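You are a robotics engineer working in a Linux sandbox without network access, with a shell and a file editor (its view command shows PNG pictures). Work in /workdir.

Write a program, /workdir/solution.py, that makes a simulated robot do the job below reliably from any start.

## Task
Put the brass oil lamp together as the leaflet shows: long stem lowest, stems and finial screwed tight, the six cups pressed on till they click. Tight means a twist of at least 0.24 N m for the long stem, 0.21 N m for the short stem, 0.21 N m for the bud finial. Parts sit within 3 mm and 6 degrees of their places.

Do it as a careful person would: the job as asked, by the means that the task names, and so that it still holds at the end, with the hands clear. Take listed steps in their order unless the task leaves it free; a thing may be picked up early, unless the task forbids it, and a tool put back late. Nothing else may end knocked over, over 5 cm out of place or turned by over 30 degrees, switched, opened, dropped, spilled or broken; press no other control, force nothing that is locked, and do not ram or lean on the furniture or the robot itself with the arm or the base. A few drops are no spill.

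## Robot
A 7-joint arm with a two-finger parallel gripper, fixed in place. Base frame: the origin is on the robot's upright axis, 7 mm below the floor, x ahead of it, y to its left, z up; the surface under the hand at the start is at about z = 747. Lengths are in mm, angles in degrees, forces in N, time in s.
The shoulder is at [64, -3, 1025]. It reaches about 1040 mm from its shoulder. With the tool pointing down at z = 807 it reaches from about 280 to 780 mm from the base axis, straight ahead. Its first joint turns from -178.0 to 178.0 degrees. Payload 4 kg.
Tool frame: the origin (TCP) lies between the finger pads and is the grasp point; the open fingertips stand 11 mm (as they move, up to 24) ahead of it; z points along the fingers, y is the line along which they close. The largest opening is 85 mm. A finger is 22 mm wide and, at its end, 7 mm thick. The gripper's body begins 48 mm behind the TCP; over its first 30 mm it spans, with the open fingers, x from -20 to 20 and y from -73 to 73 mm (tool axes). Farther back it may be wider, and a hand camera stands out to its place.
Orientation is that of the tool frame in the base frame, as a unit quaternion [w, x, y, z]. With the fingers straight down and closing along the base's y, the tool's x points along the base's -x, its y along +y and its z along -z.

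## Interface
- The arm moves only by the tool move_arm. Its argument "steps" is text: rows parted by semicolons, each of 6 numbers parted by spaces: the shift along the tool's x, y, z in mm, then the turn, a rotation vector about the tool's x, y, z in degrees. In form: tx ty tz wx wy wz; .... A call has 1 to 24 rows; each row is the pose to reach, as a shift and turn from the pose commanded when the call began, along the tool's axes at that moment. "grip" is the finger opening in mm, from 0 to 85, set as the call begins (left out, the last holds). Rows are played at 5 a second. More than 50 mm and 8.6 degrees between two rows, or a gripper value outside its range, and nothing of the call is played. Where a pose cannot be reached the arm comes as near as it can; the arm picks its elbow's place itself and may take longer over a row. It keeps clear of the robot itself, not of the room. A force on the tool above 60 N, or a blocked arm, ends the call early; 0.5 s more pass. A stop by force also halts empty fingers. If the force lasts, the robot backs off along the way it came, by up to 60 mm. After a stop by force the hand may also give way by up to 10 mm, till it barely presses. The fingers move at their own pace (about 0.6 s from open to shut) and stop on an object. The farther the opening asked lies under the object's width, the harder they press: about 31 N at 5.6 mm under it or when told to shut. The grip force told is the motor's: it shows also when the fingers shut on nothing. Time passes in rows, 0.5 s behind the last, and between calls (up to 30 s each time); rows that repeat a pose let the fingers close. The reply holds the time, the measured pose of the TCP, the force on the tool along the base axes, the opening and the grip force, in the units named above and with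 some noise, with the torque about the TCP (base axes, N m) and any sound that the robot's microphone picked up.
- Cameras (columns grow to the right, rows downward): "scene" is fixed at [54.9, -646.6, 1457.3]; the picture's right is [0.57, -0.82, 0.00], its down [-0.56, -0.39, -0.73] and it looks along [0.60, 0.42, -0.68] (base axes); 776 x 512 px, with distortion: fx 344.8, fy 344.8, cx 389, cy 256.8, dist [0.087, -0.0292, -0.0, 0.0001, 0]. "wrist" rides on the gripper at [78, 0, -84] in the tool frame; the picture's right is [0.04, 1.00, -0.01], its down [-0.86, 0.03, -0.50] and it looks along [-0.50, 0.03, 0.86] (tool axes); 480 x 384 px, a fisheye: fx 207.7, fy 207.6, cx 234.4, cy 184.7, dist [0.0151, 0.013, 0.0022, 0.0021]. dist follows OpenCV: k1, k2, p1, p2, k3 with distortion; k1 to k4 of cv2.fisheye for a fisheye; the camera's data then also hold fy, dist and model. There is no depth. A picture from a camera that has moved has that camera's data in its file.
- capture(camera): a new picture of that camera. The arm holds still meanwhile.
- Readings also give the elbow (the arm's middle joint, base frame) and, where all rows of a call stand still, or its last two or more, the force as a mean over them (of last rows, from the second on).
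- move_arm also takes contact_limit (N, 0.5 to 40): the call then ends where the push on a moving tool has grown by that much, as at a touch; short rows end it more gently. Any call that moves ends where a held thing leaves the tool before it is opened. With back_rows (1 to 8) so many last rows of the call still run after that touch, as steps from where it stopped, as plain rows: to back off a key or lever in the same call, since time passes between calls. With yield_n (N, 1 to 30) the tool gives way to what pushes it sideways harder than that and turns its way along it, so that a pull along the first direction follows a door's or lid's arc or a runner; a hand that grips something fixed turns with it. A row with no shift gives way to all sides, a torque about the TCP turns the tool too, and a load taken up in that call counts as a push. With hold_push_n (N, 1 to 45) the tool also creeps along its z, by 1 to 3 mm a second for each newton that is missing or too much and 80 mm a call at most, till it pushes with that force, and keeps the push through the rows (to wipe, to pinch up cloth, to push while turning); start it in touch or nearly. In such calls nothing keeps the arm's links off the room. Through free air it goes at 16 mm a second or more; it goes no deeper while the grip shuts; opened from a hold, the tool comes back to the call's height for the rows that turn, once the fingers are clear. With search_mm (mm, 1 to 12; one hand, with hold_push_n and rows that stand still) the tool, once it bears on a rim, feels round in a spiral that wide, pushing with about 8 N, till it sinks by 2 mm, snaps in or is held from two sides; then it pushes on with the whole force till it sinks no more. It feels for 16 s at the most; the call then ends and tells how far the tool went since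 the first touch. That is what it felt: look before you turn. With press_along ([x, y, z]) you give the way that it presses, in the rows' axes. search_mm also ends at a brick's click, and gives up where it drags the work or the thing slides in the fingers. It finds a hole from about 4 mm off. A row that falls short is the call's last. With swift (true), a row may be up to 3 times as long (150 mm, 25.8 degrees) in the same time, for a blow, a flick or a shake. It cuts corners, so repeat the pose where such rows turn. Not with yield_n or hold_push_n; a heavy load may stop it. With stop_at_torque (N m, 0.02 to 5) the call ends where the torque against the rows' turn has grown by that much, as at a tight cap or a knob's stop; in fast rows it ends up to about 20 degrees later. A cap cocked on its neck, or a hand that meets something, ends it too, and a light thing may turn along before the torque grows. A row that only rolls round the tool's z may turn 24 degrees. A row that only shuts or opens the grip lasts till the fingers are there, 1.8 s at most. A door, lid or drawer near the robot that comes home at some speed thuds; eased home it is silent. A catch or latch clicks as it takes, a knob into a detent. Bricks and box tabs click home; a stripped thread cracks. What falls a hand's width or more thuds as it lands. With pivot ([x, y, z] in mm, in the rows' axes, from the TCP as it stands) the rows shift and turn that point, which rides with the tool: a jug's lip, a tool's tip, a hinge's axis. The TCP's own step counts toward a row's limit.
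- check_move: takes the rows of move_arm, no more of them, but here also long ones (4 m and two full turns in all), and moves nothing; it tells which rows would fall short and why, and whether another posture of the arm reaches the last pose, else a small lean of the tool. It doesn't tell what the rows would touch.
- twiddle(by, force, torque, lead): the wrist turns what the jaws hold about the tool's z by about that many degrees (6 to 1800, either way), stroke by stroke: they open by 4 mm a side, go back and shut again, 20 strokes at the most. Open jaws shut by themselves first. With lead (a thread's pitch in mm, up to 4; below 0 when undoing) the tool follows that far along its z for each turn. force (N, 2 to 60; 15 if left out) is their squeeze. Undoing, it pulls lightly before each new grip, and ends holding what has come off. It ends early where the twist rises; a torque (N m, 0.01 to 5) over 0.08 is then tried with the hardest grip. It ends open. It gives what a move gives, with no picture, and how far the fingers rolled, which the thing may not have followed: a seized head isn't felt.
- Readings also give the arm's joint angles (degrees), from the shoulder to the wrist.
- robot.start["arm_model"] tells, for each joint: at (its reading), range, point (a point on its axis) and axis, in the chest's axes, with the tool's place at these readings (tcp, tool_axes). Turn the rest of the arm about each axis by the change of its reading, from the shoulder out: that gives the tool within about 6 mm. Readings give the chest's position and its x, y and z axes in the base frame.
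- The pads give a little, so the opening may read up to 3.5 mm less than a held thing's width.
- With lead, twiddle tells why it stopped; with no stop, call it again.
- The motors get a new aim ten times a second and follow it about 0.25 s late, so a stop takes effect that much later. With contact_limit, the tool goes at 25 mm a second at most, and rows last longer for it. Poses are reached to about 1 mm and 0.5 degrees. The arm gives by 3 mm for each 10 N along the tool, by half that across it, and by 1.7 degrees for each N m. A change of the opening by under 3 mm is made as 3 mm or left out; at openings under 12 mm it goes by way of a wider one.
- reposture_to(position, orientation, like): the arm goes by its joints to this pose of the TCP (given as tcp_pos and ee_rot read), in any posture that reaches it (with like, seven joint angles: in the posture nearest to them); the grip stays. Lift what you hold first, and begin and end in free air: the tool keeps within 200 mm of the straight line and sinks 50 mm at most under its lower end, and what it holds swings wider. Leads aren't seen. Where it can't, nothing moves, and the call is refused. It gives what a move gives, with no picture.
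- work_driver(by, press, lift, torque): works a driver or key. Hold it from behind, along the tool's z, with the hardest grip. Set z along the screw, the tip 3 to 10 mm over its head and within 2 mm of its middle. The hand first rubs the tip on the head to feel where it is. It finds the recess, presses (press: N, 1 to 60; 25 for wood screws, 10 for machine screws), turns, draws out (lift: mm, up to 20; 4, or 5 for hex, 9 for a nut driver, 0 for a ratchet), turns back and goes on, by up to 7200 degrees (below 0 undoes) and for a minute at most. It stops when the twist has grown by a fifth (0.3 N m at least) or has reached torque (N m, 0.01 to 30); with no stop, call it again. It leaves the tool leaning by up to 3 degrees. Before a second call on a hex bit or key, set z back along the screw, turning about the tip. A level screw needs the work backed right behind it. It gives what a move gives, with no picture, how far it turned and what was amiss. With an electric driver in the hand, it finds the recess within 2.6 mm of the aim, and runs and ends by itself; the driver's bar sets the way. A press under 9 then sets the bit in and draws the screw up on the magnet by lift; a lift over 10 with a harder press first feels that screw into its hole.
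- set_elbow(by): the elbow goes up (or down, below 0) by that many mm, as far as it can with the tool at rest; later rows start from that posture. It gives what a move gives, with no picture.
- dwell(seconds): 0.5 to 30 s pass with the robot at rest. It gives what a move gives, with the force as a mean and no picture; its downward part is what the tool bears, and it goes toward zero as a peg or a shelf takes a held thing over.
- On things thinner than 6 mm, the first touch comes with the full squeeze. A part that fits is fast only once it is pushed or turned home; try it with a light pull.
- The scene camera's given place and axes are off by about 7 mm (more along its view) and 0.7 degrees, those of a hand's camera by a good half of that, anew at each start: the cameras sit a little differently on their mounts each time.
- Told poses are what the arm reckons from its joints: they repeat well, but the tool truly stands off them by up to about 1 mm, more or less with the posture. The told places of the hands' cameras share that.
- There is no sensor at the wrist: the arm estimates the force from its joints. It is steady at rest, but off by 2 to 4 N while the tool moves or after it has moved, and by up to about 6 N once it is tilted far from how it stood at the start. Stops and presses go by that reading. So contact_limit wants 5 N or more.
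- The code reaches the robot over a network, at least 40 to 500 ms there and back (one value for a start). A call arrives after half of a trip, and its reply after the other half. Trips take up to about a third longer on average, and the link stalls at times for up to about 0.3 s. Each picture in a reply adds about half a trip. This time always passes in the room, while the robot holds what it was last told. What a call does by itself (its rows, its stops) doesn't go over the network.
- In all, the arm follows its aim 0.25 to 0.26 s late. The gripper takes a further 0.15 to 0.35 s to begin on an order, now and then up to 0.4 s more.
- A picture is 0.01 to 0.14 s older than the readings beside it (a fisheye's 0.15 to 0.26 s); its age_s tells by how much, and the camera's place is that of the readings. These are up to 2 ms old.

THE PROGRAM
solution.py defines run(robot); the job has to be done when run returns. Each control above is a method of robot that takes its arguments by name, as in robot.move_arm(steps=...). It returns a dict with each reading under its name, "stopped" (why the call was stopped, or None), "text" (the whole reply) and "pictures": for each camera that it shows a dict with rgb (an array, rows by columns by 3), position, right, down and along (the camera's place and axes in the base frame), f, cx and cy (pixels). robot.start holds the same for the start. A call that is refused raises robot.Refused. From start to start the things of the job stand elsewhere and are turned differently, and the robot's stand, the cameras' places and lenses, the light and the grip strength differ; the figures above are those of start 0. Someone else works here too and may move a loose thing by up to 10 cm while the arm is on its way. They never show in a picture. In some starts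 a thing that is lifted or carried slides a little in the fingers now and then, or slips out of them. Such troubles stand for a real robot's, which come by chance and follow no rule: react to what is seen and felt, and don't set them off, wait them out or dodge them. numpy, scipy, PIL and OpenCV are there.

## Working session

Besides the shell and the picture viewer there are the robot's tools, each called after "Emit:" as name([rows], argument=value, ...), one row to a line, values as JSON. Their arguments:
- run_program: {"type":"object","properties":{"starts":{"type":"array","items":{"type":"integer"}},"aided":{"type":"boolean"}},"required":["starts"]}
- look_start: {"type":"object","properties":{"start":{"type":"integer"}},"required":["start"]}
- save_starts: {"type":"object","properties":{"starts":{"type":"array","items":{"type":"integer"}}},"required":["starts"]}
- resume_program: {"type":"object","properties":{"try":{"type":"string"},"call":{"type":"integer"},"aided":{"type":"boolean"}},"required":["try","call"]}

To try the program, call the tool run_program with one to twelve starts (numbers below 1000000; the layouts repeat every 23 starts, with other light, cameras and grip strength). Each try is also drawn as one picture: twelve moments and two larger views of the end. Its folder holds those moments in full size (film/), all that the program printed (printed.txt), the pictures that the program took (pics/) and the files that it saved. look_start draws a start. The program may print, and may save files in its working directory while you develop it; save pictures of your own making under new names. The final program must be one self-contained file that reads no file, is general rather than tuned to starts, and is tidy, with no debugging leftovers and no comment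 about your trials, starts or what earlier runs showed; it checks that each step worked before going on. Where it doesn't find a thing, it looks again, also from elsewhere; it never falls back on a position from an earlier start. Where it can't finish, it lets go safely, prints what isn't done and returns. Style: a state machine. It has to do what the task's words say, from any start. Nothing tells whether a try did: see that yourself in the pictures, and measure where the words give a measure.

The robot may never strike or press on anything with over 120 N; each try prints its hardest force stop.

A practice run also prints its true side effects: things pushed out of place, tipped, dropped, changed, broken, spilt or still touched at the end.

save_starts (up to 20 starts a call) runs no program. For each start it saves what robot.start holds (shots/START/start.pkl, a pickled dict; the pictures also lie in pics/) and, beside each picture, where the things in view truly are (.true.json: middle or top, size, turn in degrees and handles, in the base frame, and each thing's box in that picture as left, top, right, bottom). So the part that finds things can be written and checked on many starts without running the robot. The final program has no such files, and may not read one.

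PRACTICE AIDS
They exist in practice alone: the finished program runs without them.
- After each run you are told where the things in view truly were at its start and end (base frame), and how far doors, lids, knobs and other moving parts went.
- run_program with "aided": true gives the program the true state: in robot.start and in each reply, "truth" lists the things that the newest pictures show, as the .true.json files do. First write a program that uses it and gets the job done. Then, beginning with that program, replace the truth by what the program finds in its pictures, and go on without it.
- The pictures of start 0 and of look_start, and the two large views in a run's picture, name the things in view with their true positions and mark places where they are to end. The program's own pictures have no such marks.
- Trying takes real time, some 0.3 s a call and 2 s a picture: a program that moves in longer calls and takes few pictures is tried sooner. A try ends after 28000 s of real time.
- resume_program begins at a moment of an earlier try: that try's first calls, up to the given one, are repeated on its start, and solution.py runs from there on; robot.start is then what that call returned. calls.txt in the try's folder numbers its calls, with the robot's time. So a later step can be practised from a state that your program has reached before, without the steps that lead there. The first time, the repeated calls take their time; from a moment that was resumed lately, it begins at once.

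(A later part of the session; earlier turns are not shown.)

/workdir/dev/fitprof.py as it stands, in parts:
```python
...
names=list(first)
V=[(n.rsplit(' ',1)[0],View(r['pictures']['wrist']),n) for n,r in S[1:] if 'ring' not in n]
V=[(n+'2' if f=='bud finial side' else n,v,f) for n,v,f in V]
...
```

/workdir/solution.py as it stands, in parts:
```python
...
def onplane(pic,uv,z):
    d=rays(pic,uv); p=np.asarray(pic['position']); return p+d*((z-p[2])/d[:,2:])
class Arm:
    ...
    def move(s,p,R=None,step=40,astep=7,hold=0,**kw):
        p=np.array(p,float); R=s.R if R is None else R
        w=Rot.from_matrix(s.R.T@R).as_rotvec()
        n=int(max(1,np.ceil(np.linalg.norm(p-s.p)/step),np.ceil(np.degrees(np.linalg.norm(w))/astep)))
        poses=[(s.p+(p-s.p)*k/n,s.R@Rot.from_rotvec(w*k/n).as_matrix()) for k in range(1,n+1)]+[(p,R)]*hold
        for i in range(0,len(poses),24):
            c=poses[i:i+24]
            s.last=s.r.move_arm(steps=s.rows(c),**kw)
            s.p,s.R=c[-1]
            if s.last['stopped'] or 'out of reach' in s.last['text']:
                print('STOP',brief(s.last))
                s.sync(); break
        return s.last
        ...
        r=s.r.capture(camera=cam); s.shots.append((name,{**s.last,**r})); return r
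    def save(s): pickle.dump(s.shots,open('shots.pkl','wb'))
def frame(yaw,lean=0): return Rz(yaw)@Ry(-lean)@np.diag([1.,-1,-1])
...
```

View /tmp/m.png

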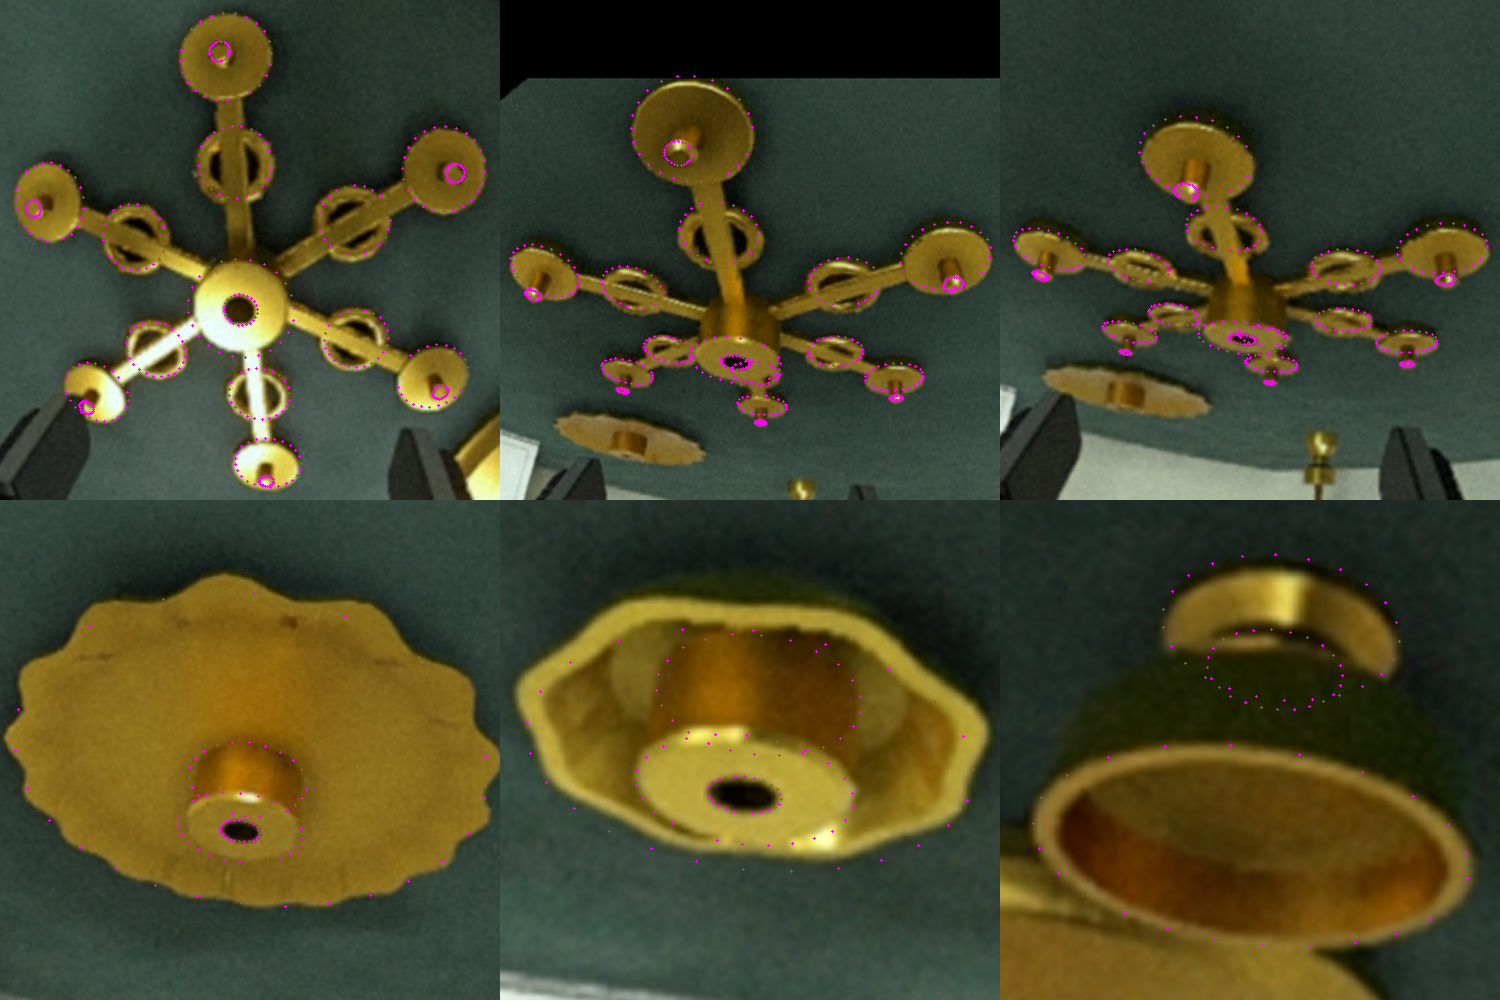

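```bash
mkdir -p /workdir/src && cd /workdir/src && cat > a_shapes.py <<'E'
"""Assembles the brass oil lamp in the leaflet's order.

foot, drip pan, long stem, branch ring, short stem, crown dish, bud finial, six cups

The parts are found by fitting their outlines to the wrist camera's pictures; the same fit
gives the table's height, the size of the kit and the camera's seat on its bracket.
Lengths are in mm, angles in degrees, forces in N, torques in N m.
"""
import copy
import re
from dataclasses import dataclass, field

import cv2
import numpy as np
from scipy import ndimage
from scipy.spatial.transform import Rotation

# --------------------------------------------------------------------------- geometry

UP = np.array([0.0, 0.0, 1.0])
AROUND = np.linspace(0.0, 2 * np.pi, 48, endpoint=False)


def turn(vector):
    """Rotation matrix of a rotation vector."""
    return Rotation.from_rotvec(vector, degrees=True).as_matrix()


def turn_vector(matrix):
    return Rotation.from_matrix(matrix).as_rotvec(degrees=True)


def turn_onto(a, b):
    """Rotation vector of the least turn that takes direction a to direction b."""
    axis = np.cross(a, b)
    sine = np.linalg.norm(axis)
    return axis / max(sine, 1e-9) * np.degrees(np.arctan2(sine, np.dot(a, b)))


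def heading(angle):
    return np.array([np.cos(np.radians(angle)), np.sin(np.radians(angle)), 0.0])


def bearing(vector):
    return float(np.degrees(np.arctan2(vector[1], vector[0])))


def wrap(angle, period=360.0):
    return (angle + period / 2) % period - period / 2


def level_distance(a, b):
    return float(np.hypot(a[0] - b[0], a[1] - b[1]))


def at_height(point, z):
    return np.array([point[0], point[1], z], float)


def polar(radius, height, angle):
    radius, height, angle = np.broadcast_arrays(radius, height, angle)
    return np.stack([radius * np.cos(angle), radius * np.sin(angle), height], -1)


def unit(vectors):
    return vectors / (np.linalg.norm(vectors, axis=-1, keepdims=True) + 1e-12)


@dataclass
class Pose:
    pos: np.ndarray
    rot: np.ndarray = field(default_factory=lambda: np.eye(3))

    def __matmul__(self, other):
        return Pose(self.pos + self.rot @ other.pos, self.rot @ other.rot)

    def inverse(self):
        return Pose(-self.rot.T @ self.pos, self.rot.T)

    def shifted(self, by):
        return Pose(self.pos + by, self.rot)

    def to_outer(self, points):
        return np.asarray(points) @ self.rot.T + self.pos

    def to_inner(self, points):
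        return (np.asarray(points) - self.pos) @ self.rot


# --------------------------------------------------------------------------- the kit

class Piece:
    """A solid of revolution; its profile is (radius, height) from the bottom up."""

    def __init__(self, profile, pose=None):
        self.profile = np.array([(0, profile[0][1]), *profile, (0, profile[-1][1])], float)
        self.pose = pose or Pose(np.zeros(3))
        self.hoops = self.pose.to_outer(polar(self.profile[:, :1], self.profile[:, 1:], AROUND))

    def skin(self, spacing=5.0):
        """Points spread over the surface."""
        points = []
        for a, b in zip(self.profile[1:-1], self.profile[2:]):
            for radius, height in np.linspace(a, b, int(np.linalg.norm(b - a) / spacing) + 1, endpoint=False):
                count = max(4, int(2 * np.pi * radius / spacing))
                points.append(polar(radius, height, np.arange(count) * 2 * np.pi / count))
        return self.pose.to_outer(np.concatenate(points))

    def contour(self, eye):
        """Where rays from the eye graze the piece: points, tangents and outward normals."""
        eye = self.pose.to_inner(eye)
        off_axis, side = np.hypot(eye[0], eye[1]), np.arctan2(eye[1], eye[0])
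        step = np.diff(self.profile, axis=0)
        length = np.linalg.norm(step, axis=1)
        n_r, n_z = step[:, 1] / length, -step[:, 0] / length
        offset = n_r * self.profile[:-1, 0] + n_z * (self.profile[:-1, 1] - eye[2])
        facing = offset[:, None] < n_r[:, None] * off_axis * np.cos(AROUND - side)
        i, j = np.nonzero(facing[1:] != facing[:-1])
        points = [polar(*self.profile[i + 1].T, AROUND[j])]
        tangents = [polar(1.0, 0.0, AROUND[j] + np.pi / 2)]
        outward = [polar(n_r[i] + n_r[i + 1], n_z[i] + n_z[i + 1], AROUND[j])]
        for k in np.nonzero(np.abs(offset) < np.abs(n_r) * off_axis)[0]:
            count = int(np.ceil(length[k] / 3))
            along = self.profile[k] + np.tile((np.arange(count) + 0.5) / count, 2)[:, None] * step[k]
            angle = side + np.repeat([-1, 1], count) * np.arccos(offset[k] / n_r[k] / off_axis)
            points.append(polar(*along.T, angle))
            tangents.append(polar(-n_z[k], n_r[k], angle))
            outward.append(polar(n_r[k], n_z[k], angle))
        points, tangents, outward = map(np.concatenate, (points, tangents, outward))
        normals = unit(np.cross(points - eye, tangents))
        normals *= np.sign((normals * outward).sum(1))[:, None]
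        return self.pose.to_outer(points), tangents @ self.pose.rot.T, normals @ self.pose.rot.T


class Kind:
    """A sort of part at the kit's nominal size, and where the fingertips take it."""

    def __init__(self, name, profile, grip_height, grip_width, more=(), hole=False, scallop=0.0, twist=None):
        self.name, self.grip_height, self.grip_width = name, grip_height, grip_width
        self.hole, self.scallop, self.twist = hole, scallop, twist
        self.pieces = [Piece(profile), *more]
        self.skin = np.concatenate([piece.skin() for piece in self.pieces])
        self.height = profile[-1][1]
        self.radius = np.hypot(self.skin[:, 0], self.skin[:, 1]).max()


STUD_LENGTH, STUD_RADIUS = 28.0, 3.7
PEG_CIRCLE, PEG_FOOT, PEG_TOP = 66.0, 5.0, 12.5


def branches():
    for angle in range(0, 360, 60):
        out = heading(angle)
        yield Piece([(12, 0), (12, PEG_FOOT), (2.5, PEG_FOOT), (2.5, PEG_TOP)], Pose(PEG_CIRCLE * out))
        yield Piece([(9.7, 1.5), (9.7, 3.5)], Pose(37 * out))
        yield Piece([(3.2, 12), (3.2, 55)], Pose(2.5 * UP, turn(90 * heading(angle + 90))))


def stud(shoulder):
    return [(STUD_RADIUS, shoulder), (STUD_RADIUS, shoulder + STUD_LENGTH)]


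SOCKET = [(14.3, 0), (14.5, 6), (14.4, 11), (12, 15.5)]
FOOT = Kind("lamp foot", [(72, 0), (72, 6.5), (69.5, 10.5), (17, 36), (19.5, 37.5), (19.5, 40), *stud(40)], 43, 7.4)
PAN = Kind("drip pan", [(40, 0), (54.5, 7.5), (54.5, 9.5), (12.5, 9.5), (12.5, 18)], 6, 25, hole=True, scallop=1.7)
LONG = Kind("long stem", [*SOCKET, (9.7, 19.5), (10.6, 21.5), (14.3, 26.3), (16, 32), (16.5, 36), (15, 41.6),
                          (12, 46.3), (9.5, 51), (14.3, 54), (14.3, 62), *stud(62)], 29, 33, twist=0.24)
RING = Kind("branch ring", [(12.5, 0), (12.5, 18)], 7, 25, more=list(branches()), hole=True)
SHORT = Kind("short stem", [*SOCKET, (8, 21), (8, 31), (14.5, 33), (14.5, 46), *stud(46)], 30, 29, twist=0.21)
DISH = Kind("crown dish", [(15, 0), (21.5, 3.5), (27, 11.5), (27, 13), (12.5, 13), (12.5, 18)], 3, 55,
            hole=True, scallop=1.3)
FINIAL = Kind("bud finial", [*SOCKET, (6, 19), (9, 21.4), (12.1, 26), (13.1, 30), (11.8, 36), (8.7, 41.3),
                             (4, 48), (1.3, 56)], 3, 29, twist=0.21)
CUP = Kind("oil cup", [(12, 0), (12, 2), (7, 4), (7, 9), (13.3, 11.6), (18.3, 17), (19.9, 21.3), (20.5, 24),
                       (20.5, 27)], 14, 41)
STACK = [PAN, LONG, RING, SHORT, DISH, FINIAL]
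CUP_COUNT = 6


@dataclass(eq=False)
class Part:
    """One part; the origin of its pose is the middle of its underside."""
    kind: Kind
    pose: Pose

    @property
    def pos(self):
        return self.pose.pos

    @property
    def tilt(self):
        return float(np.degrees(np.arccos(np.clip(self.pose.rot[2, 2], -1, 1))))


# --------------------------------------------------------------------------- the hand

def fingertip(opening):
    """How far the fingertips stand ahead of the TCP; they swing on links."""
    return float(np.sqrt(57.15 ** 2 - (opening / 2 - 5.4) ** 2) - 32.5)


def hand_boxes(opening):
    """The hand as boxes in the tool frame, each as its lowest and highest corner."""
    gap, tip = opening / 2, fingertip(opening)
    finger = np.array([[(-11, gap, tip - 8), (11, gap + 7.5, tip)],
                       [(-11, gap, tip - 42), (11, gap + 13, tip - 8)],
                       [(-19, gap + 2, tip - 68), (19, gap + 40, tip - 40)]])
    body = np.array([[(-20, -73, -104), (20, 73, -48)],
                     [(-38, -20, -330), (38, 20, -104)],
                     [(-28, -42, -330), (28, 42, -104)],
                     [(-57, -18, -126), (-34, 18, -87)],
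                     [(38, -46, -180), (85, 46, -145)],
                     [(55, -20, -128), (108, 20, -76)]], float)
    return np.concatenate([finger, np.sort(finger * [1, -1, 1], axis=1), body])


def hand_clearance(tool, opening, points):
    """Least distance between the hand and the points."""
    points = tool.to_inner(points)
    points = points[(np.abs(points[:, :2]) < 150).all(1)]
    if not len(points):
        return 40.0
    boxes = hand_boxes(opening)
    beyond = np.maximum(boxes[:, None, 0] - points, points - boxes[:, None, 1])
    return float((np.linalg.norm(np.maximum(beyond, 0), axis=2) + np.minimum(beyond.max(2), 0)).min())


E
cat > b_vision.py <<'E'
# --------------------------------------------------------------------------- pictures

BRASS_LEVEL = 0.45


def sample(image, pixels):
    pixels = np.clip(pixels, -99, 9999).astype(np.float32)
    return cv2.remap(image, pixels[..., 0], pixels[..., 1], cv2.INTER_LINEAR)


def fill_hull(mask, pixels):
    corners = np.round(np.clip(pixels.reshape(-1, 2), -3000, 3000) * 8).astype(np.int32)
    cv2.fillConvexPoly(mask, cv2.convexHull(corners), 1, shift=3)


class View:
    """A picture with its pixels told apart into cloth, brass and the rest.

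    `seat` (shift and turn in the camera's axes) corrects the camera's told place; the views of
    one camera share it.
    """

    def __init__(self, picture, seat, tool=None, opening=85.0):
        self.lens, self.seat, self.tool = picture, seat, tool
        axes = np.array([picture["right"], picture["down"], picture["along"]]).T
        self.told = Pose(np.array(picture["position"], float), Rotation.from_matrix(axes).as_matrix())
        rgb = picture["rgb"].astype(np.float32)
        cloth_colour = self.cloth_colour(rgb)
        self.tint = rgb / cloth_colour
        smooth = cv2.GaussianBlur(self.tint, (0, 0), 0.6)
        yellow = (smooth[..., 0] - smooth[..., 2]) / (smooth.mean(2) + 0.1)
        yellow[cv2.blur(rgb.max(2), (5, 5)) < 7] = 0
        glare = smooth[..., 0] / max(2.4, 140 / cloth_colour[0])
        self.yellow = (yellow > BRASS_LEVEL).astype(np.float32)
        self.paper = cv2.morphologyEx(((glare > 0.8) & (yellow < BRASS_LEVEL)).astype(np.float32),
                                      cv2.MORPH_OPEN, np.ones((7, 7)))
        self.brass = np.maximum(yellow, np.minimum(glare - 1 + BRASS_LEVEL, 1) * (1 - self.paper))
        red, green, blue = cv2.split(cv2.GaussianBlur(self.tint, (0, 0), 1.0) + 0.03)
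        self.cloth = ((green > 0.44 * (red + blue)) & (np.abs(yellow) < 0.3) & (glare < 1)
                      & (green > 0.2)).astype(np.float32)
        self.open = np.zeros(rgb.shape[:2], np.float32)
        self.open[2:-2, 2:-2] = 1
        if tool is not None:
            rows, columns = np.indices(self.open.shape)
            self.open[np.hypot(columns - picture["cx"], rows - picture["cy"]) > 225] = 0
            self.open[self.hand_mask(opening) > 0] = 0

    @staticmethod
    def cloth_colour(rgb):
        colours = cv2.blur(rgb, (5, 5))[::4, ::4].reshape(-1, 3) + 1
        lit = (colours[:, 1] > 22) & (colours[:, 2] > 0.5 * colours[:, 1]) & (colours[:, 0] < 1.7 * colours[:, 2])
        colours = colours[lit] if lit.any() else colours
        greenness = np.log(colours) @ [-0.75, 1, -0.25]
        top = np.percentile(greenness, 95)
        return np.median(colours[greenness >= top - 0.4 * abs(top)], axis=0)

    def hand_mask(self, opening):
        mask = np.zeros(self.open.shape, np.uint8)
        pick = np.indices((2, 2, 2)).reshape(3, -1).T
        for box in hand_boxes(opening)[:7]:
            fill_hull(mask, self.pixels(self.tool.to_outer(box[pick, [0, 1, 2]])))
        margin = 5 if self.seat.any() else 21
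        return cv2.dilate(mask, np.ones((margin, margin)))

    def camera(self):
        return self.told @ Pose(self.seat[:3], turn(self.seat[3:]))

    def pixels(self, points):
        lens, k = self.lens, self.lens["dist"]
        seen = self.camera().to_inner(points)
        aside = np.hypot(seen[..., 0], seen[..., 1]) + 1e-9
        angle = np.arctan2(aside, seen[..., 2])
        if lens["model"] == "fisheye":
            spread = angle * np.polyval([k[3], k[2], k[1], k[0], 1], np.minimum(angle, 1.3) ** 2)
        else:
            slope = np.tan(np.minimum(angle, 1.5))
            spread = slope * np.polyval([k[4], k[1], k[0], 1], np.minimum(slope, 1.6) ** 2)
        return seen[..., :2] * (spread / aside)[..., None] * [lens["f"], lens["fy"]] + [lens["cx"], lens["cy"]]

    def pixels_per_mm(self, point):
        return self.lens["f"] / np.linalg.norm(point - self.told.pos)

    def edges(self, pixels, normals, reach):
        """Along each normal, the nearest place within reach where brass ends; nan for none."""
        rows, side = np.arange(len(pixels)), 8
        steps = np.arange(-reach - 2, reach + 2.01, 0.25)
        brass = sample(self.brass, pixels[:, None] + normals[:, None] * steps[:, None])
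        ends = ((brass[:, side:-side] >= BRASS_LEVEL) & (brass[:, side + 1:1 - side] < BRASS_LEVEL)
                & (brass[:, :-2 * side] > BRASS_LEVEL) & (brass[:, 2 * side:] < 0.33))
        nearest = np.argmin(np.where(ends, np.abs(steps[side:-side]), np.inf), axis=1)
        rough = steps[nearest + side]
        steps = np.arange(-2.5, 2.51, 0.25)
        line = pixels[:, None] + normals[:, None] * (rough[:, None] + steps)[..., None]
        tint = sample(self.tint, line)
        inner, outer = tint[:, 1:4].mean(1), tint[:, -3:].mean(1)
        share = np.einsum("ijk,ik->ij", tint - (inner + outer)[:, None] / 2, inner - outer)
        halves = (share[:, :-1] > 0) & (share[:, 1:] <= 0)
        half = np.argmin(np.where(halves, np.abs(steps[:-1] + 0.3), np.inf), axis=1)
        fine = steps[half] + 0.25 * share[rows, half] / (share[rows, half] - share[rows, half + 1] + 1e-9)
        good = ends[rows, nearest] & halves[rows, half] & (sample(self.open, line).min(1) > 0.99)
        return np.where(good, rough + fine, np.nan)

    def dark_dot(self, pixel, radius, reach):
        """The middle of a hole of that radius in brass, within reach of the pixel, or None."""
        half = int(1.8 * radius + reach + 2)
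        grid = np.stack(np.meshgrid(*[np.arange(-half, half + 0.1, 0.5)] * 2), -1)
        red = sample(self.tint[..., 0], pixel + grid)
        darkness = np.where(np.linalg.norm(grid, axis=2) <= reach, cv2.GaussianBlur(red, (0, 0), radius), np.inf)
        middle = grid.reshape(-1, 2)[np.argmin(darkness)]
        for _ in range(3):
            away = np.linalg.norm(grid - middle, axis=2) / radius
            core, collar = np.median(red[away < 0.5]), np.percentile(red[(away > 1.4) & (away < 1.8)], 15)
            if core > 0.45 * collar or sample(self.open, pixel + grid)[away < 1.5].min() < 0.99:
                return None
            weight = np.clip(2 - 3 * (red - core) / (collar - core + 1e-6), 0, 1) * (away < 1.5)
            middle = (grid * weight[..., None]).sum((0, 1)) / weight.sum()
        return pixel + middle


class Eye:
    """Fits the parts' outlines to views, and keeps what all the fits share."""

    SHARED_SPREAD = np.array([4, 4, 4, 0.4, 0.4, 0.4, 25, 0.1, 0.5])
    ON_TABLE = (30, 30, 0, 0, 0, 20)

    def __init__(self, table_guess):
        self.shared = np.array([0, 0, 0, 0, 0, 0, table_guess, 1, 0], float)
        self.expected = self.shared.copy()

    seat = property(lambda self: self.shared[:6])
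    table = property(lambda self: self.shared[6])
    scale = property(lambda self: self.shared[7])
    bloom = property(lambda self: self.shared[8])

    def points(self, part, local):
        return part.pose.to_outer(self.scale * np.asarray(local))

    def skin(self, parts):
        return np.concatenate([np.zeros((0, 3))] + [self.points(part, part.kind.skin) for part in parts])

    def top(self, part):
        return self.points(part, part.kind.height * UP)

    def middle(self, part):
        return self.points(part, part.kind.height / 2 * UP)

    def mask(self, view, parts):
        mask = np.zeros(view.open.shape, np.uint8)
        for part in parts:
            for piece in part.kind.pieces:
                hoops = view.pixels(self.points(part, piece.hoops[1:-1]))
                for k in range(len(hoops) - 1):
                    fill_hull(mask, hoops[k:k + 2])
        return mask.astype(np.float32)

    def outline(self, view, part, others=0.0):
        """The part's outline where it is clear of the hand and of the mask `others`."""
        eye = part.pose.to_inner(view.camera().pos) / self.scale
        local, tangents, outward = map(np.concatenate, zip(*(piece.contour(eye) for piece in part.kind.pieces)))
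        pixels, ahead, out = view.pixels(self.points(part, [local, local + 0.1 * tangents, local + 0.1 * outward]))
        normals = unit((ahead - pixels)[:, ::-1] * [1, -1])
        normals *= np.sign(((out - pixels) * normals).sum(1))[:, None]
        beside = pixels[:, None] + normals[:, None] * np.array([[1.6], [3.0]])
        clear = sample(view.open * (1 - np.maximum(self.mask(view, [part]), others)), beside).min(1) > 0.5
        return local[clear], pixels[clear], normals[clear]

    def support(self, views, part, covers=None, tolerance=1.3):
        """The share of the part's visible outline that lies on an edge in the views, or None."""
        hits = []
        for view, cover in zip(views, covers or [0.0] * len(views)):
            _, pixels, normals = self.outline(view, part, cover)
            if len(pixels):
                reach = tolerance + (0.4 + part.kind.scallop) * view.pixels_per_mm(part.pos)
                hits.extend(np.abs(view.edges(pixels, normals, reach + 1) - self.bloom) < reach)
        return float(np.mean(hits)) if len(hits) >= 12 else None

    def matches(self, view, part, reach_mm, cover):
        """Model points, the pixels they are seen at, normals, spreads, and which are edges."""
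        zoom = view.pixels_per_mm(self.middle(part))
        reach = max(1.5, (reach_mm + part.kind.scallop) * zoom)
        local, pixels, normals = self.outline(view, part, cover)
        found = view.edges(pixels, normals, reach) if len(pixels) else np.zeros(0)
        good = np.isfinite(found)
        spread = np.hypot(0.5, 1.5 * part.kind.scallop * zoom) * max(1.0, good.sum() / 60) ** 0.5
        rows = np.c_[local, pixels + normals * found[:, None], normals, np.full((len(found), 2), [spread, 1])][good]
        if part.kind.hole and zoom > 0.9 and part.tilt < 60:
            dot = view.dark_dot(view.pixels(self.top(part)), 4 * zoom, min(reach, 7 * zoom))
            if dot is not None:
                rows = np.r_[rows, [[0, 0, part.kind.height, *dot, *axis, 0.1, 0] for axis in np.eye(2)]]
        return rows[:, :3], rows[:, 3:5], rows[:, 5:7], rows[:, 7], rows[:, 8], reach

    def fit(self, views, parts, reaches, spread=ON_TABLE, about=None, covers=None, rigid=False, calibrate=False):
        """Moves the parts till their outlines lie on the views' edges.

        `spread` tells how far a part may shift and turn, in the axes and about the origin of the
        pose `about`; with `rigid` all move as one; with `calibrate` the shared values move too.
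        """
        begun, table = [part.pose for part in parts], self.table
        spreads = np.r_[self.SHARED_SPREAD * calibrate, np.tile(spread, 1 if rigid else len(parts))]
        slots = [9 if rigid else 9 + 6 * k for k in range(len(parts))]
        for slot in set(slots) - {slot for slot, part in zip(slots, parts) if part.kind is RING or part.tilt > 30}:
            spreads[slot + 5] = 0
        expected = np.r_[self.expected, np.zeros(len(spreads) - 9)]
        values, free = np.r_[self.shared, expected[9:]], np.nonzero(spreads)[0]

        def apply(values):
            self.shared[:] = values[:9]
            for part, pose, slot in zip(parts, begun, slots):
                pivot = about or Pose(pose.to_outer(part.kind.height / 2 * UP))
                motion = pivot @ Pose(values[slot:slot + 3], turn(values[slot + 3:slot + 6])) @ pivot.inverse()
                part.pose = (motion @ pose).shifted((self.table - table) * UP)

        def misses(view, part, local, seen, normals, spread, is_edge, reach):
            return ((seen - view.pixels(self.points(part, local))) * normals).sum(1) - self.bloom * is_edge

        for reach in reaches:
            pairs = [(slot, (view, part, *self.matches(view, part, reach, cover)))
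                     for view, cover in zip(views, covers or [0.0] * len(views)) for slot, part in zip(slots, parts)]
            pairs = [(slot, pair) for slot, pair in pairs if len(pair[2]) >= 2]
            if not pairs:
                return
            before = [misses(*pair) for _, pair in pairs]
            slopes = []
            for index in free:
                apply(values + 1e-3 * (np.arange(len(values)) == index))
                slopes.append(np.concatenate([
                    (misses(*pair) - miss) * 1e3 if index < 9 or slot <= index < slot + 6 else 0 * miss
                    for (slot, pair), miss in zip(pairs, before)]))
            slopes, miss, change = np.array(slopes).T, np.concatenate(before), np.zeros(len(free))
            noise = np.concatenate([pair[5] for _, pair in pairs])
            soft = np.concatenate([np.maximum(pair[5], pair[7] / 2.5) for _, pair in pairs])
            for _ in range(6):
                weights = 1 / noise ** 2 / (1 + ((miss + slopes @ change) / soft) ** 2)
                change = -np.linalg.solve(slopes.T * weights @ slopes + np.diag(spreads[free] ** -2.0),
                                          slopes.T @ (weights * miss) + (values - expected)[free] / spreads[free] ** 2)
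            values[free] += change
            apply(values)


class TableMap:
    """The views laid over each other on a level plane: where there is cloth, brass or paper."""

    CELL, HALF = 2.5, 1150.0

    def __init__(self, views, height, covers=None):
        ticks = np.arange(-self.HALF, self.HALF, self.CELL)
        self.grid = np.stack([*np.meshgrid(ticks, ticks, indexing="ij"), np.full((len(ticks),) * 2, height)], -1)
        total = 0.0
        for view, cover in zip(views, covers or [0.0] * len(views)):
            seen = view.open * (1 - cover)
            layers = [seen, seen * view.cloth, seen * (view.brass > BRASS_LEVEL), seen * view.paper]
            total = total + sample(np.dstack(layers).astype(np.float32), view.pixels(self.grid))
        seen, cloth, brass, paper = cv2.split(total)
        self.cloth = self.largest(ndimage.binary_opening(cloth > np.maximum(0.6, 0.15 * seen), iterations=2))
        self.table = np.zeros(self.cloth.shape, np.uint8)
        if self.cloth.any():
            fill_hull(self.table, np.argwhere(self.cloth)[:, ::-1])
        self.table = ndimage.binary_erosion(self.table, iterations=5)
        self.paper = ndimage.binary_opening((paper > 0.5) & (cloth < 0.5), iterations=3)
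        sheets, count = ndimage.label(self.paper)
        self.paper &= np.bincount(sheets.ravel())[sheets] * self.CELL ** 2 > 6000
        self.brass = np.where(self.table, brass / np.maximum(seen, 0.8), 0).astype(np.float32)
        self.brass *= np.clip(1 - cloth / np.maximum(seen, 1), 0, 1)

    @staticmethod
    def largest(mask):
        labels, count = ndimage.label(mask)
        return labels == np.argmax(np.bincount(labels.ravel())[1:]) + 1 if count else mask

    def cells(self, points):
        cells = np.round((np.asarray(points)[..., :2] + self.HALF) / self.CELL).astype(int)
        return tuple(np.moveaxis(np.clip(cells, 0, len(self.grid) - 1), -1, 0))

    def depth(self, mask):
        return cv2.distanceTransform(mask.astype(np.uint8), cv2.DIST_L2, 5) * self.CELL

    def lumps(self, least):
        """Middles and radii of the lumps of brass, the thickest first."""
        depth = cv2.GaussianBlur(self.depth(ndimage.binary_fill_holes(self.brass > 0.5)), (0, 0), 1.0)
        peaks = (depth == ndimage.maximum_filter(depth, 7)) & (depth > least)
        return sorted(zip(self.grid[peaks], depth[peaks]), key=lambda lump: -lump[1])

    def best_star(self, scale):
        """The place and turn at which the branch ring's six arms match best."""
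        best = (-np.inf, None, None)
        for angle in range(0, 60, 5):
            pattern = np.zeros((81, 81), np.float32)
            for offset, sign in ((0, 1), (30, -1)):
                arms = polar(scale * np.arange(28, 76, 2.0)[:, None], 0, np.radians(np.arange(0, 360, 60) + angle + offset))
                np.add.at(pattern, tuple(np.round(arms[..., :2].reshape(-1, 2).T / self.CELL).astype(int) + 40), sign)
            score = cv2.filter2D(self.brass, -1, cv2.GaussianBlur(pattern, (0, 0), 1.0))
            if score.max() > best[0]:
                best = (score.max(), self.grid.reshape(-1, 3)[score.argmax()], angle)
        return best[1:]


E
cat > c_arm.py <<'E'
# --------------------------------------------------------------------------- the arm

FINGERS_DOWN = np.diag([1.0, -1.0, -1.0])


class Trouble(Exception):
    """A step did not go as planned."""


def tool_turn(yaw, lean=0.0, toward=None):
    """The tool's axes with its camera side to `yaw` and its fingers leaning out to `toward`."""
    return turn(lean * heading((yaw if toward is None else toward) - 90)) @ turn(yaw * UP) @ FINGERS_DOWN


class Arm:
    """Moves the tool to poses in the base frame, elbow up."""

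    def __init__(self, robot):
        self.robot, self.reading = robot, robot.start
        model = robot.start["arm_model"]
        joints = np.array(model["point"]) + robot.start["chest position"]
        self.shoulder = at_height(joints[0], joints[1][2])
        self.span = np.linalg.norm(joints[3] - joints[1]) + np.linalg.norm(joints[5] - joints[3])
        self.hand_length = np.linalg.norm(np.array(model["tcp"]) - model["point"][5])
        self.aim = self.tool

    @property
    def tool(self):
        w, x, y, z = self.reading["ee_rot"]
        return Pose(np.array(self.reading["tcp_pos"], float), Rotation.from_quat([x, y, z, w]).as_matrix())

    @property
    def opening(self):
        return self.reading["opening"]

    @property
    def force(self):
        return np.array(self.reading.get("mean force", self.reading["contact_force"]))

    def outward(self, point):
        return bearing(point - self.shoulder)

    def range_of(self, point):
        return level_distance(point, self.shoulder)

    def reaches(self, pose, spare=14.0):
        wrist = pose.pos - self.hand_length * pose.rot[:, 2]
        return self.range_of(wrist) > 270 and np.linalg.norm(wrist - self.shoulder) < self.span - spare

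    def attitude(self, pose):
        """The tool's lean (a level rotation vector) and its yaw from the outward direction."""
        lean = turn_onto(-UP, pose.rot[:, 2])
        return lean, wrap(bearing((turn(-lean) @ pose.rot)[:, 0]) - self.outward(pose.pos))

    def line(self, start, goal, step, angle_step):
        """Poses along a straight line, rolling the way round that the last joint allows."""
        (lean_0, yaw_0), (lean_1, yaw_1) = self.attitude(start), self.attitude(goal)
        if start is self.aim:
            last_joint = self.reading["joint angles"][6]
            yaw_0 = last_joint + wrap(yaw_0 - last_joint)
        first = np.r_[start.pos, lean_0, yaw_0 + self.outward(start.pos)]
        last = np.r_[goal.pos, lean_1, first[6] + yaw_1 - yaw_0 + wrap(self.outward(goal.pos) - self.outward(start.pos))]
        way = last - first
        count = max(np.linalg.norm(way[:3]) / step, (np.linalg.norm(way[3:6]) + abs(way[6])) / angle_step, 1)
        return [Pose(row[:3], turn(row[3:6]) @ turn(row[6] * UP) @ FINGERS_DOWN)
                for row in np.linspace(first, last, int(np.ceil(count)) + 1)[1:]]

    def play(self, poses, **options):
        """Runs through the poses; tells whether it came to their end."""
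        for first in range(0, len(poses), 24):
            batch, begun = poses[first:first + 24], self.aim
            rows = [begun.inverse() @ pose for pose in batch]
            steps = "; ".join(" ".join(f"{v:.3f}" for v in (*row.pos, *turn_vector(row.rot))) for row in rows)
            self.reading = self.robot.move_arm(steps=steps, **options)
            self.aim = batch[-1]
            if "out of reach" in self.reading["text"]:
                self.aim = self.tool
                raise Trouble("a pose was out of the arm's reach")
            if self.reading["stopped"]:
                self.aim = self.tool
                if "on the row's line" in self.reading["text"]:
                    way = unit(batch[-1].pos - begun.pos)
                    self.aim = begun.shifted(way * np.dot(self.tool.pos - begun.pos, way))
                return False
        return True

    def go(self, *goals, step=40.0, rest=0, **options):
        """Moves through free air by way of the goals."""
        poses = []
        for goal in goals:
            poses += self.line(poses[-1] if poses else self.aim, goal, step, 8.0)
        if not self.play(poses + [goals[-1]] * rest, **options):
            raise Trouble(f"a move was stopped: {self.reading['stopped']}")

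    def feel(self, goal, force=7.0, step=3.0):
        """Moves slowly toward the goal; tells whether something was touched on the way."""
        return not self.play(self.line(self.aim, goal, step, 2.0), contact_limit=force)

    def settle(self, goal, within=0.35, tries=3):
        """Takes out what the measured pose lacks of the goal."""
        for _ in range(tries):
            miss, twist = goal.pos - self.tool.pos, turn_vector(goal.rot @ self.tool.rot.T)
            if np.linalg.norm(miss * [1, 1, 0.5]) < within and np.linalg.norm(twist) < 0.4:
                return
            self.play([Pose(self.aim.pos + miss, turn(twist) @ self.aim.rot)])

    def grip(self, opening):
        self.play([self.aim] * 2, grip=float(np.clip(opening, 0, 85)))

    def repose(self, goal):
        x, y, z, w = Rotation.from_matrix(goal.rot).as_quat()
        like = [self.outward(goal.pos), 25, 0, 90, 0, 60, float(self.attitude(goal)[1])]
        self.reading = self.robot.reposture_to(position=goal.pos.tolist(), like=like,
                                               orientation=[float(v) for v in (w, x, y, z)])
        self.aim = self.tool


E
cat > d_find.py <<'E'
# --------------------------------------------------------------------------- finding the parts

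class Finder:
    """Tells which parts the views show, and where."""

    SURE = 0.72

    def __init__(self, eye):
        self.eye = eye

    def foot(self, views):
        """Finds the foot, the largest part, and with it the table's height and the kit's size."""
        eye = self.eye
        for place, _ in TableMap(views, eye.table + 8).lumps(45)[:1]:
            foot = Part(FOOT, Pose(at_height(place, eye.table)))
            eye.fit(views, [foot], (25, 15, 8, 4, 2), calibrate=True)
            if (eye.support(views, foot) or 0) > self.SURE and 0.85 < eye.scale < 1.2:
                return foot
        eye.shared[:] = eye.expected
        return None

    def guesses(self, table_map, kinds):
        eye = self.eye
        if RING in kinds:
            place, angle = table_map.best_star(eye.scale)
            yield Part(RING, Pose(at_height(place, eye.table), turn(angle * UP)))
        for place, radius in table_map.lumps(5):
            for kind in kinds:
                if kind is not RING and 0.3 < radius / (kind.radius * eye.scale) < 1.9:
                    yield Part(kind, Pose(at_height(place, eye.table)))

    def parts(self, views, wanted, known):
        """The parts of the wanted kinds that lie about besides the known ones, and the table's map."""
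        eye = self.eye
        covers = [cv2.dilate(eye.mask(view, known), np.ones((5, 5))) for view in views]
        table_map = TableMap(views, eye.table + 6, covers)
        rated = []
        for part in self.guesses(table_map, list(dict.fromkeys(wanted))):
            middle = eye.middle(part)
            near = [k for k, view in enumerate(views) if sample(view.open, view.pixels(middle)[None, None]) > 0.5]
            near = sorted(near, key=lambda k: -views[k].pixels_per_mm(middle))[:5]
            some, hidden = [views[k] for k in near], [covers[k] for k in near]
            eye.fit(some, [part], (9, 5, 3), covers=hidden)
            rated.append((eye.support(some, part, hidden) or 0, part))
        found, wanted = [], list(wanted)
        for support, part in sorted(rated, key=lambda pair: -pair[0] - pair[1].kind.radius / 300):
            if support > self.SURE and part.kind in wanted and not self.overlaps(part, found + known):
                wanted.remove(part.kind)
                found.append(part)
        self.rated = rated
        return found, table_map

    def overlaps(self, part, others):
        gaps = np.linalg.norm(self.eye.skin(others) - self.eye.points(part, 8 * UP), axis=1)
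        return bool((gaps < 15).any()) or any(level_distance(part.pos, other.pos) < 20 for other in others)


E
cat > /workdir/dev/e4.py <<'E'
import pickle
def run(robot):
    arm=Arm(robot); eye=Eye(745.0); shots=[]
    tm=TableMap([View(robot.start['pictures']['scene'],np.zeros(6))],760)
    L=[p for p,r in tm.lumps(6) if arm.range_of(p)<1000]
    az=arm.outward(L[0]); print(len(L),L[0],az)
    def look():
        r=robot.capture(camera='wrist'); shots.append((r['pictures']['wrist'],arm.tool.pos,arm.tool.rot,arm.opening))
    first=True
    for da,r,lean in ((-32,430,15),(-28,600,28),(0,600,28),(28,600,28),(32,430,15),(0,400,12)):
        g=Pose(at_height(arm.shoulder+r*heading(az+da),745+240),tool_turn(az+da,lean))
        if first: arm.repose(g); first=False
        arm.go(g,rest=1); look()
    pickle.dump((shots,robot.start),open('shots.pkl','wb'))
E
cat a_shapes.py b_vision.py c_arm.py d_find.py > ../dev/lib.py; cat ../dev/lib.py ../dev/e4.py > ../solution.py
cat > /tmp/a.py <<'E'
import sys,json,pickle,time; sys.path.insert(0,'/workdir/dev')
from lib import *
o=[]
for s in range(23):
    d=pickle.load(open(f'/workdir/shots/{s}/start.pkl','rb')); T=json.load(open(f'/workdir/shots/{s}/pics/000_scene.true.json'))['things']
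    t=time.time();tm=TableMap([View(d['pictures']['scene'],np.zeros(6))],760); L=tm.lumps(6)
    print(s,len(L),L[0][0][:2]-T[0]['centre'][:2],round(L[0][1]),round(time.time()-t,2),end=' | ')
    o.append(cv2.resize((np.dstack([tm.paper*1.,tm.cloth*.4+tm.table*.2,tm.brass])*255).astype(np.uint8)[::-1,::-1][:560],None,fx=.4,fy=.4,interpolation=cv2.INTER_AREA))
o+=[o[0]*0]*2
cv2.imwrite('/tmp/m.png',np.vstack([np.hstack(o[i*5:i*5+5]) for i in range(5)]))
E
python3 /tmp/a.py 2>&1 | tail
```

```text
0 26 [ 5.5 11. ] 68 0.24 | 1 28 [  3.5 -20.5] 71 0.18 | 2 24 [-24.  -22.5] 63 0.16 | 3 32 [-26.5  14. ] 71 0.17 | 4 32 [-15.5   0. ] 73 0.17 | 5 32 [0.5 4.5] 75 0.16 | 6 33 [ 7.5 -6. ] 69 0.15 | 7 30 [7.  8.5] 73 0.2 | 8 31 [-10.5 -11.5] 75 0.16 | 9 34 [-39.5 -47.5] 65 0.17 | 10 32 [ 5.  -7.5] 72 0.16 | 11 30 [-11.  -3.] 68 0.17 | 12 29 [-30. -13.] 69 0.17 | 13 30 [-29.  -3.] 73 0.18 | 14 29 [-23.    5.5] 66 0.18 | 15 32 [-40.   0.] 64 0.17 | 16 31 [-6. 11.] 69 0.16 | 17 34 [-6. 14.] 64 0.16 | 18 25 [-30.  -51.5] 65 0.17 | 19 32 [-15.5 -12. ] 73 0.18 | 20 25 [-11.5 -19. ] 70 0.16 | 21 40 [-14. -13.] 71 0.17 | 22 27 [-34.  20.] 72 0.17 | 
```

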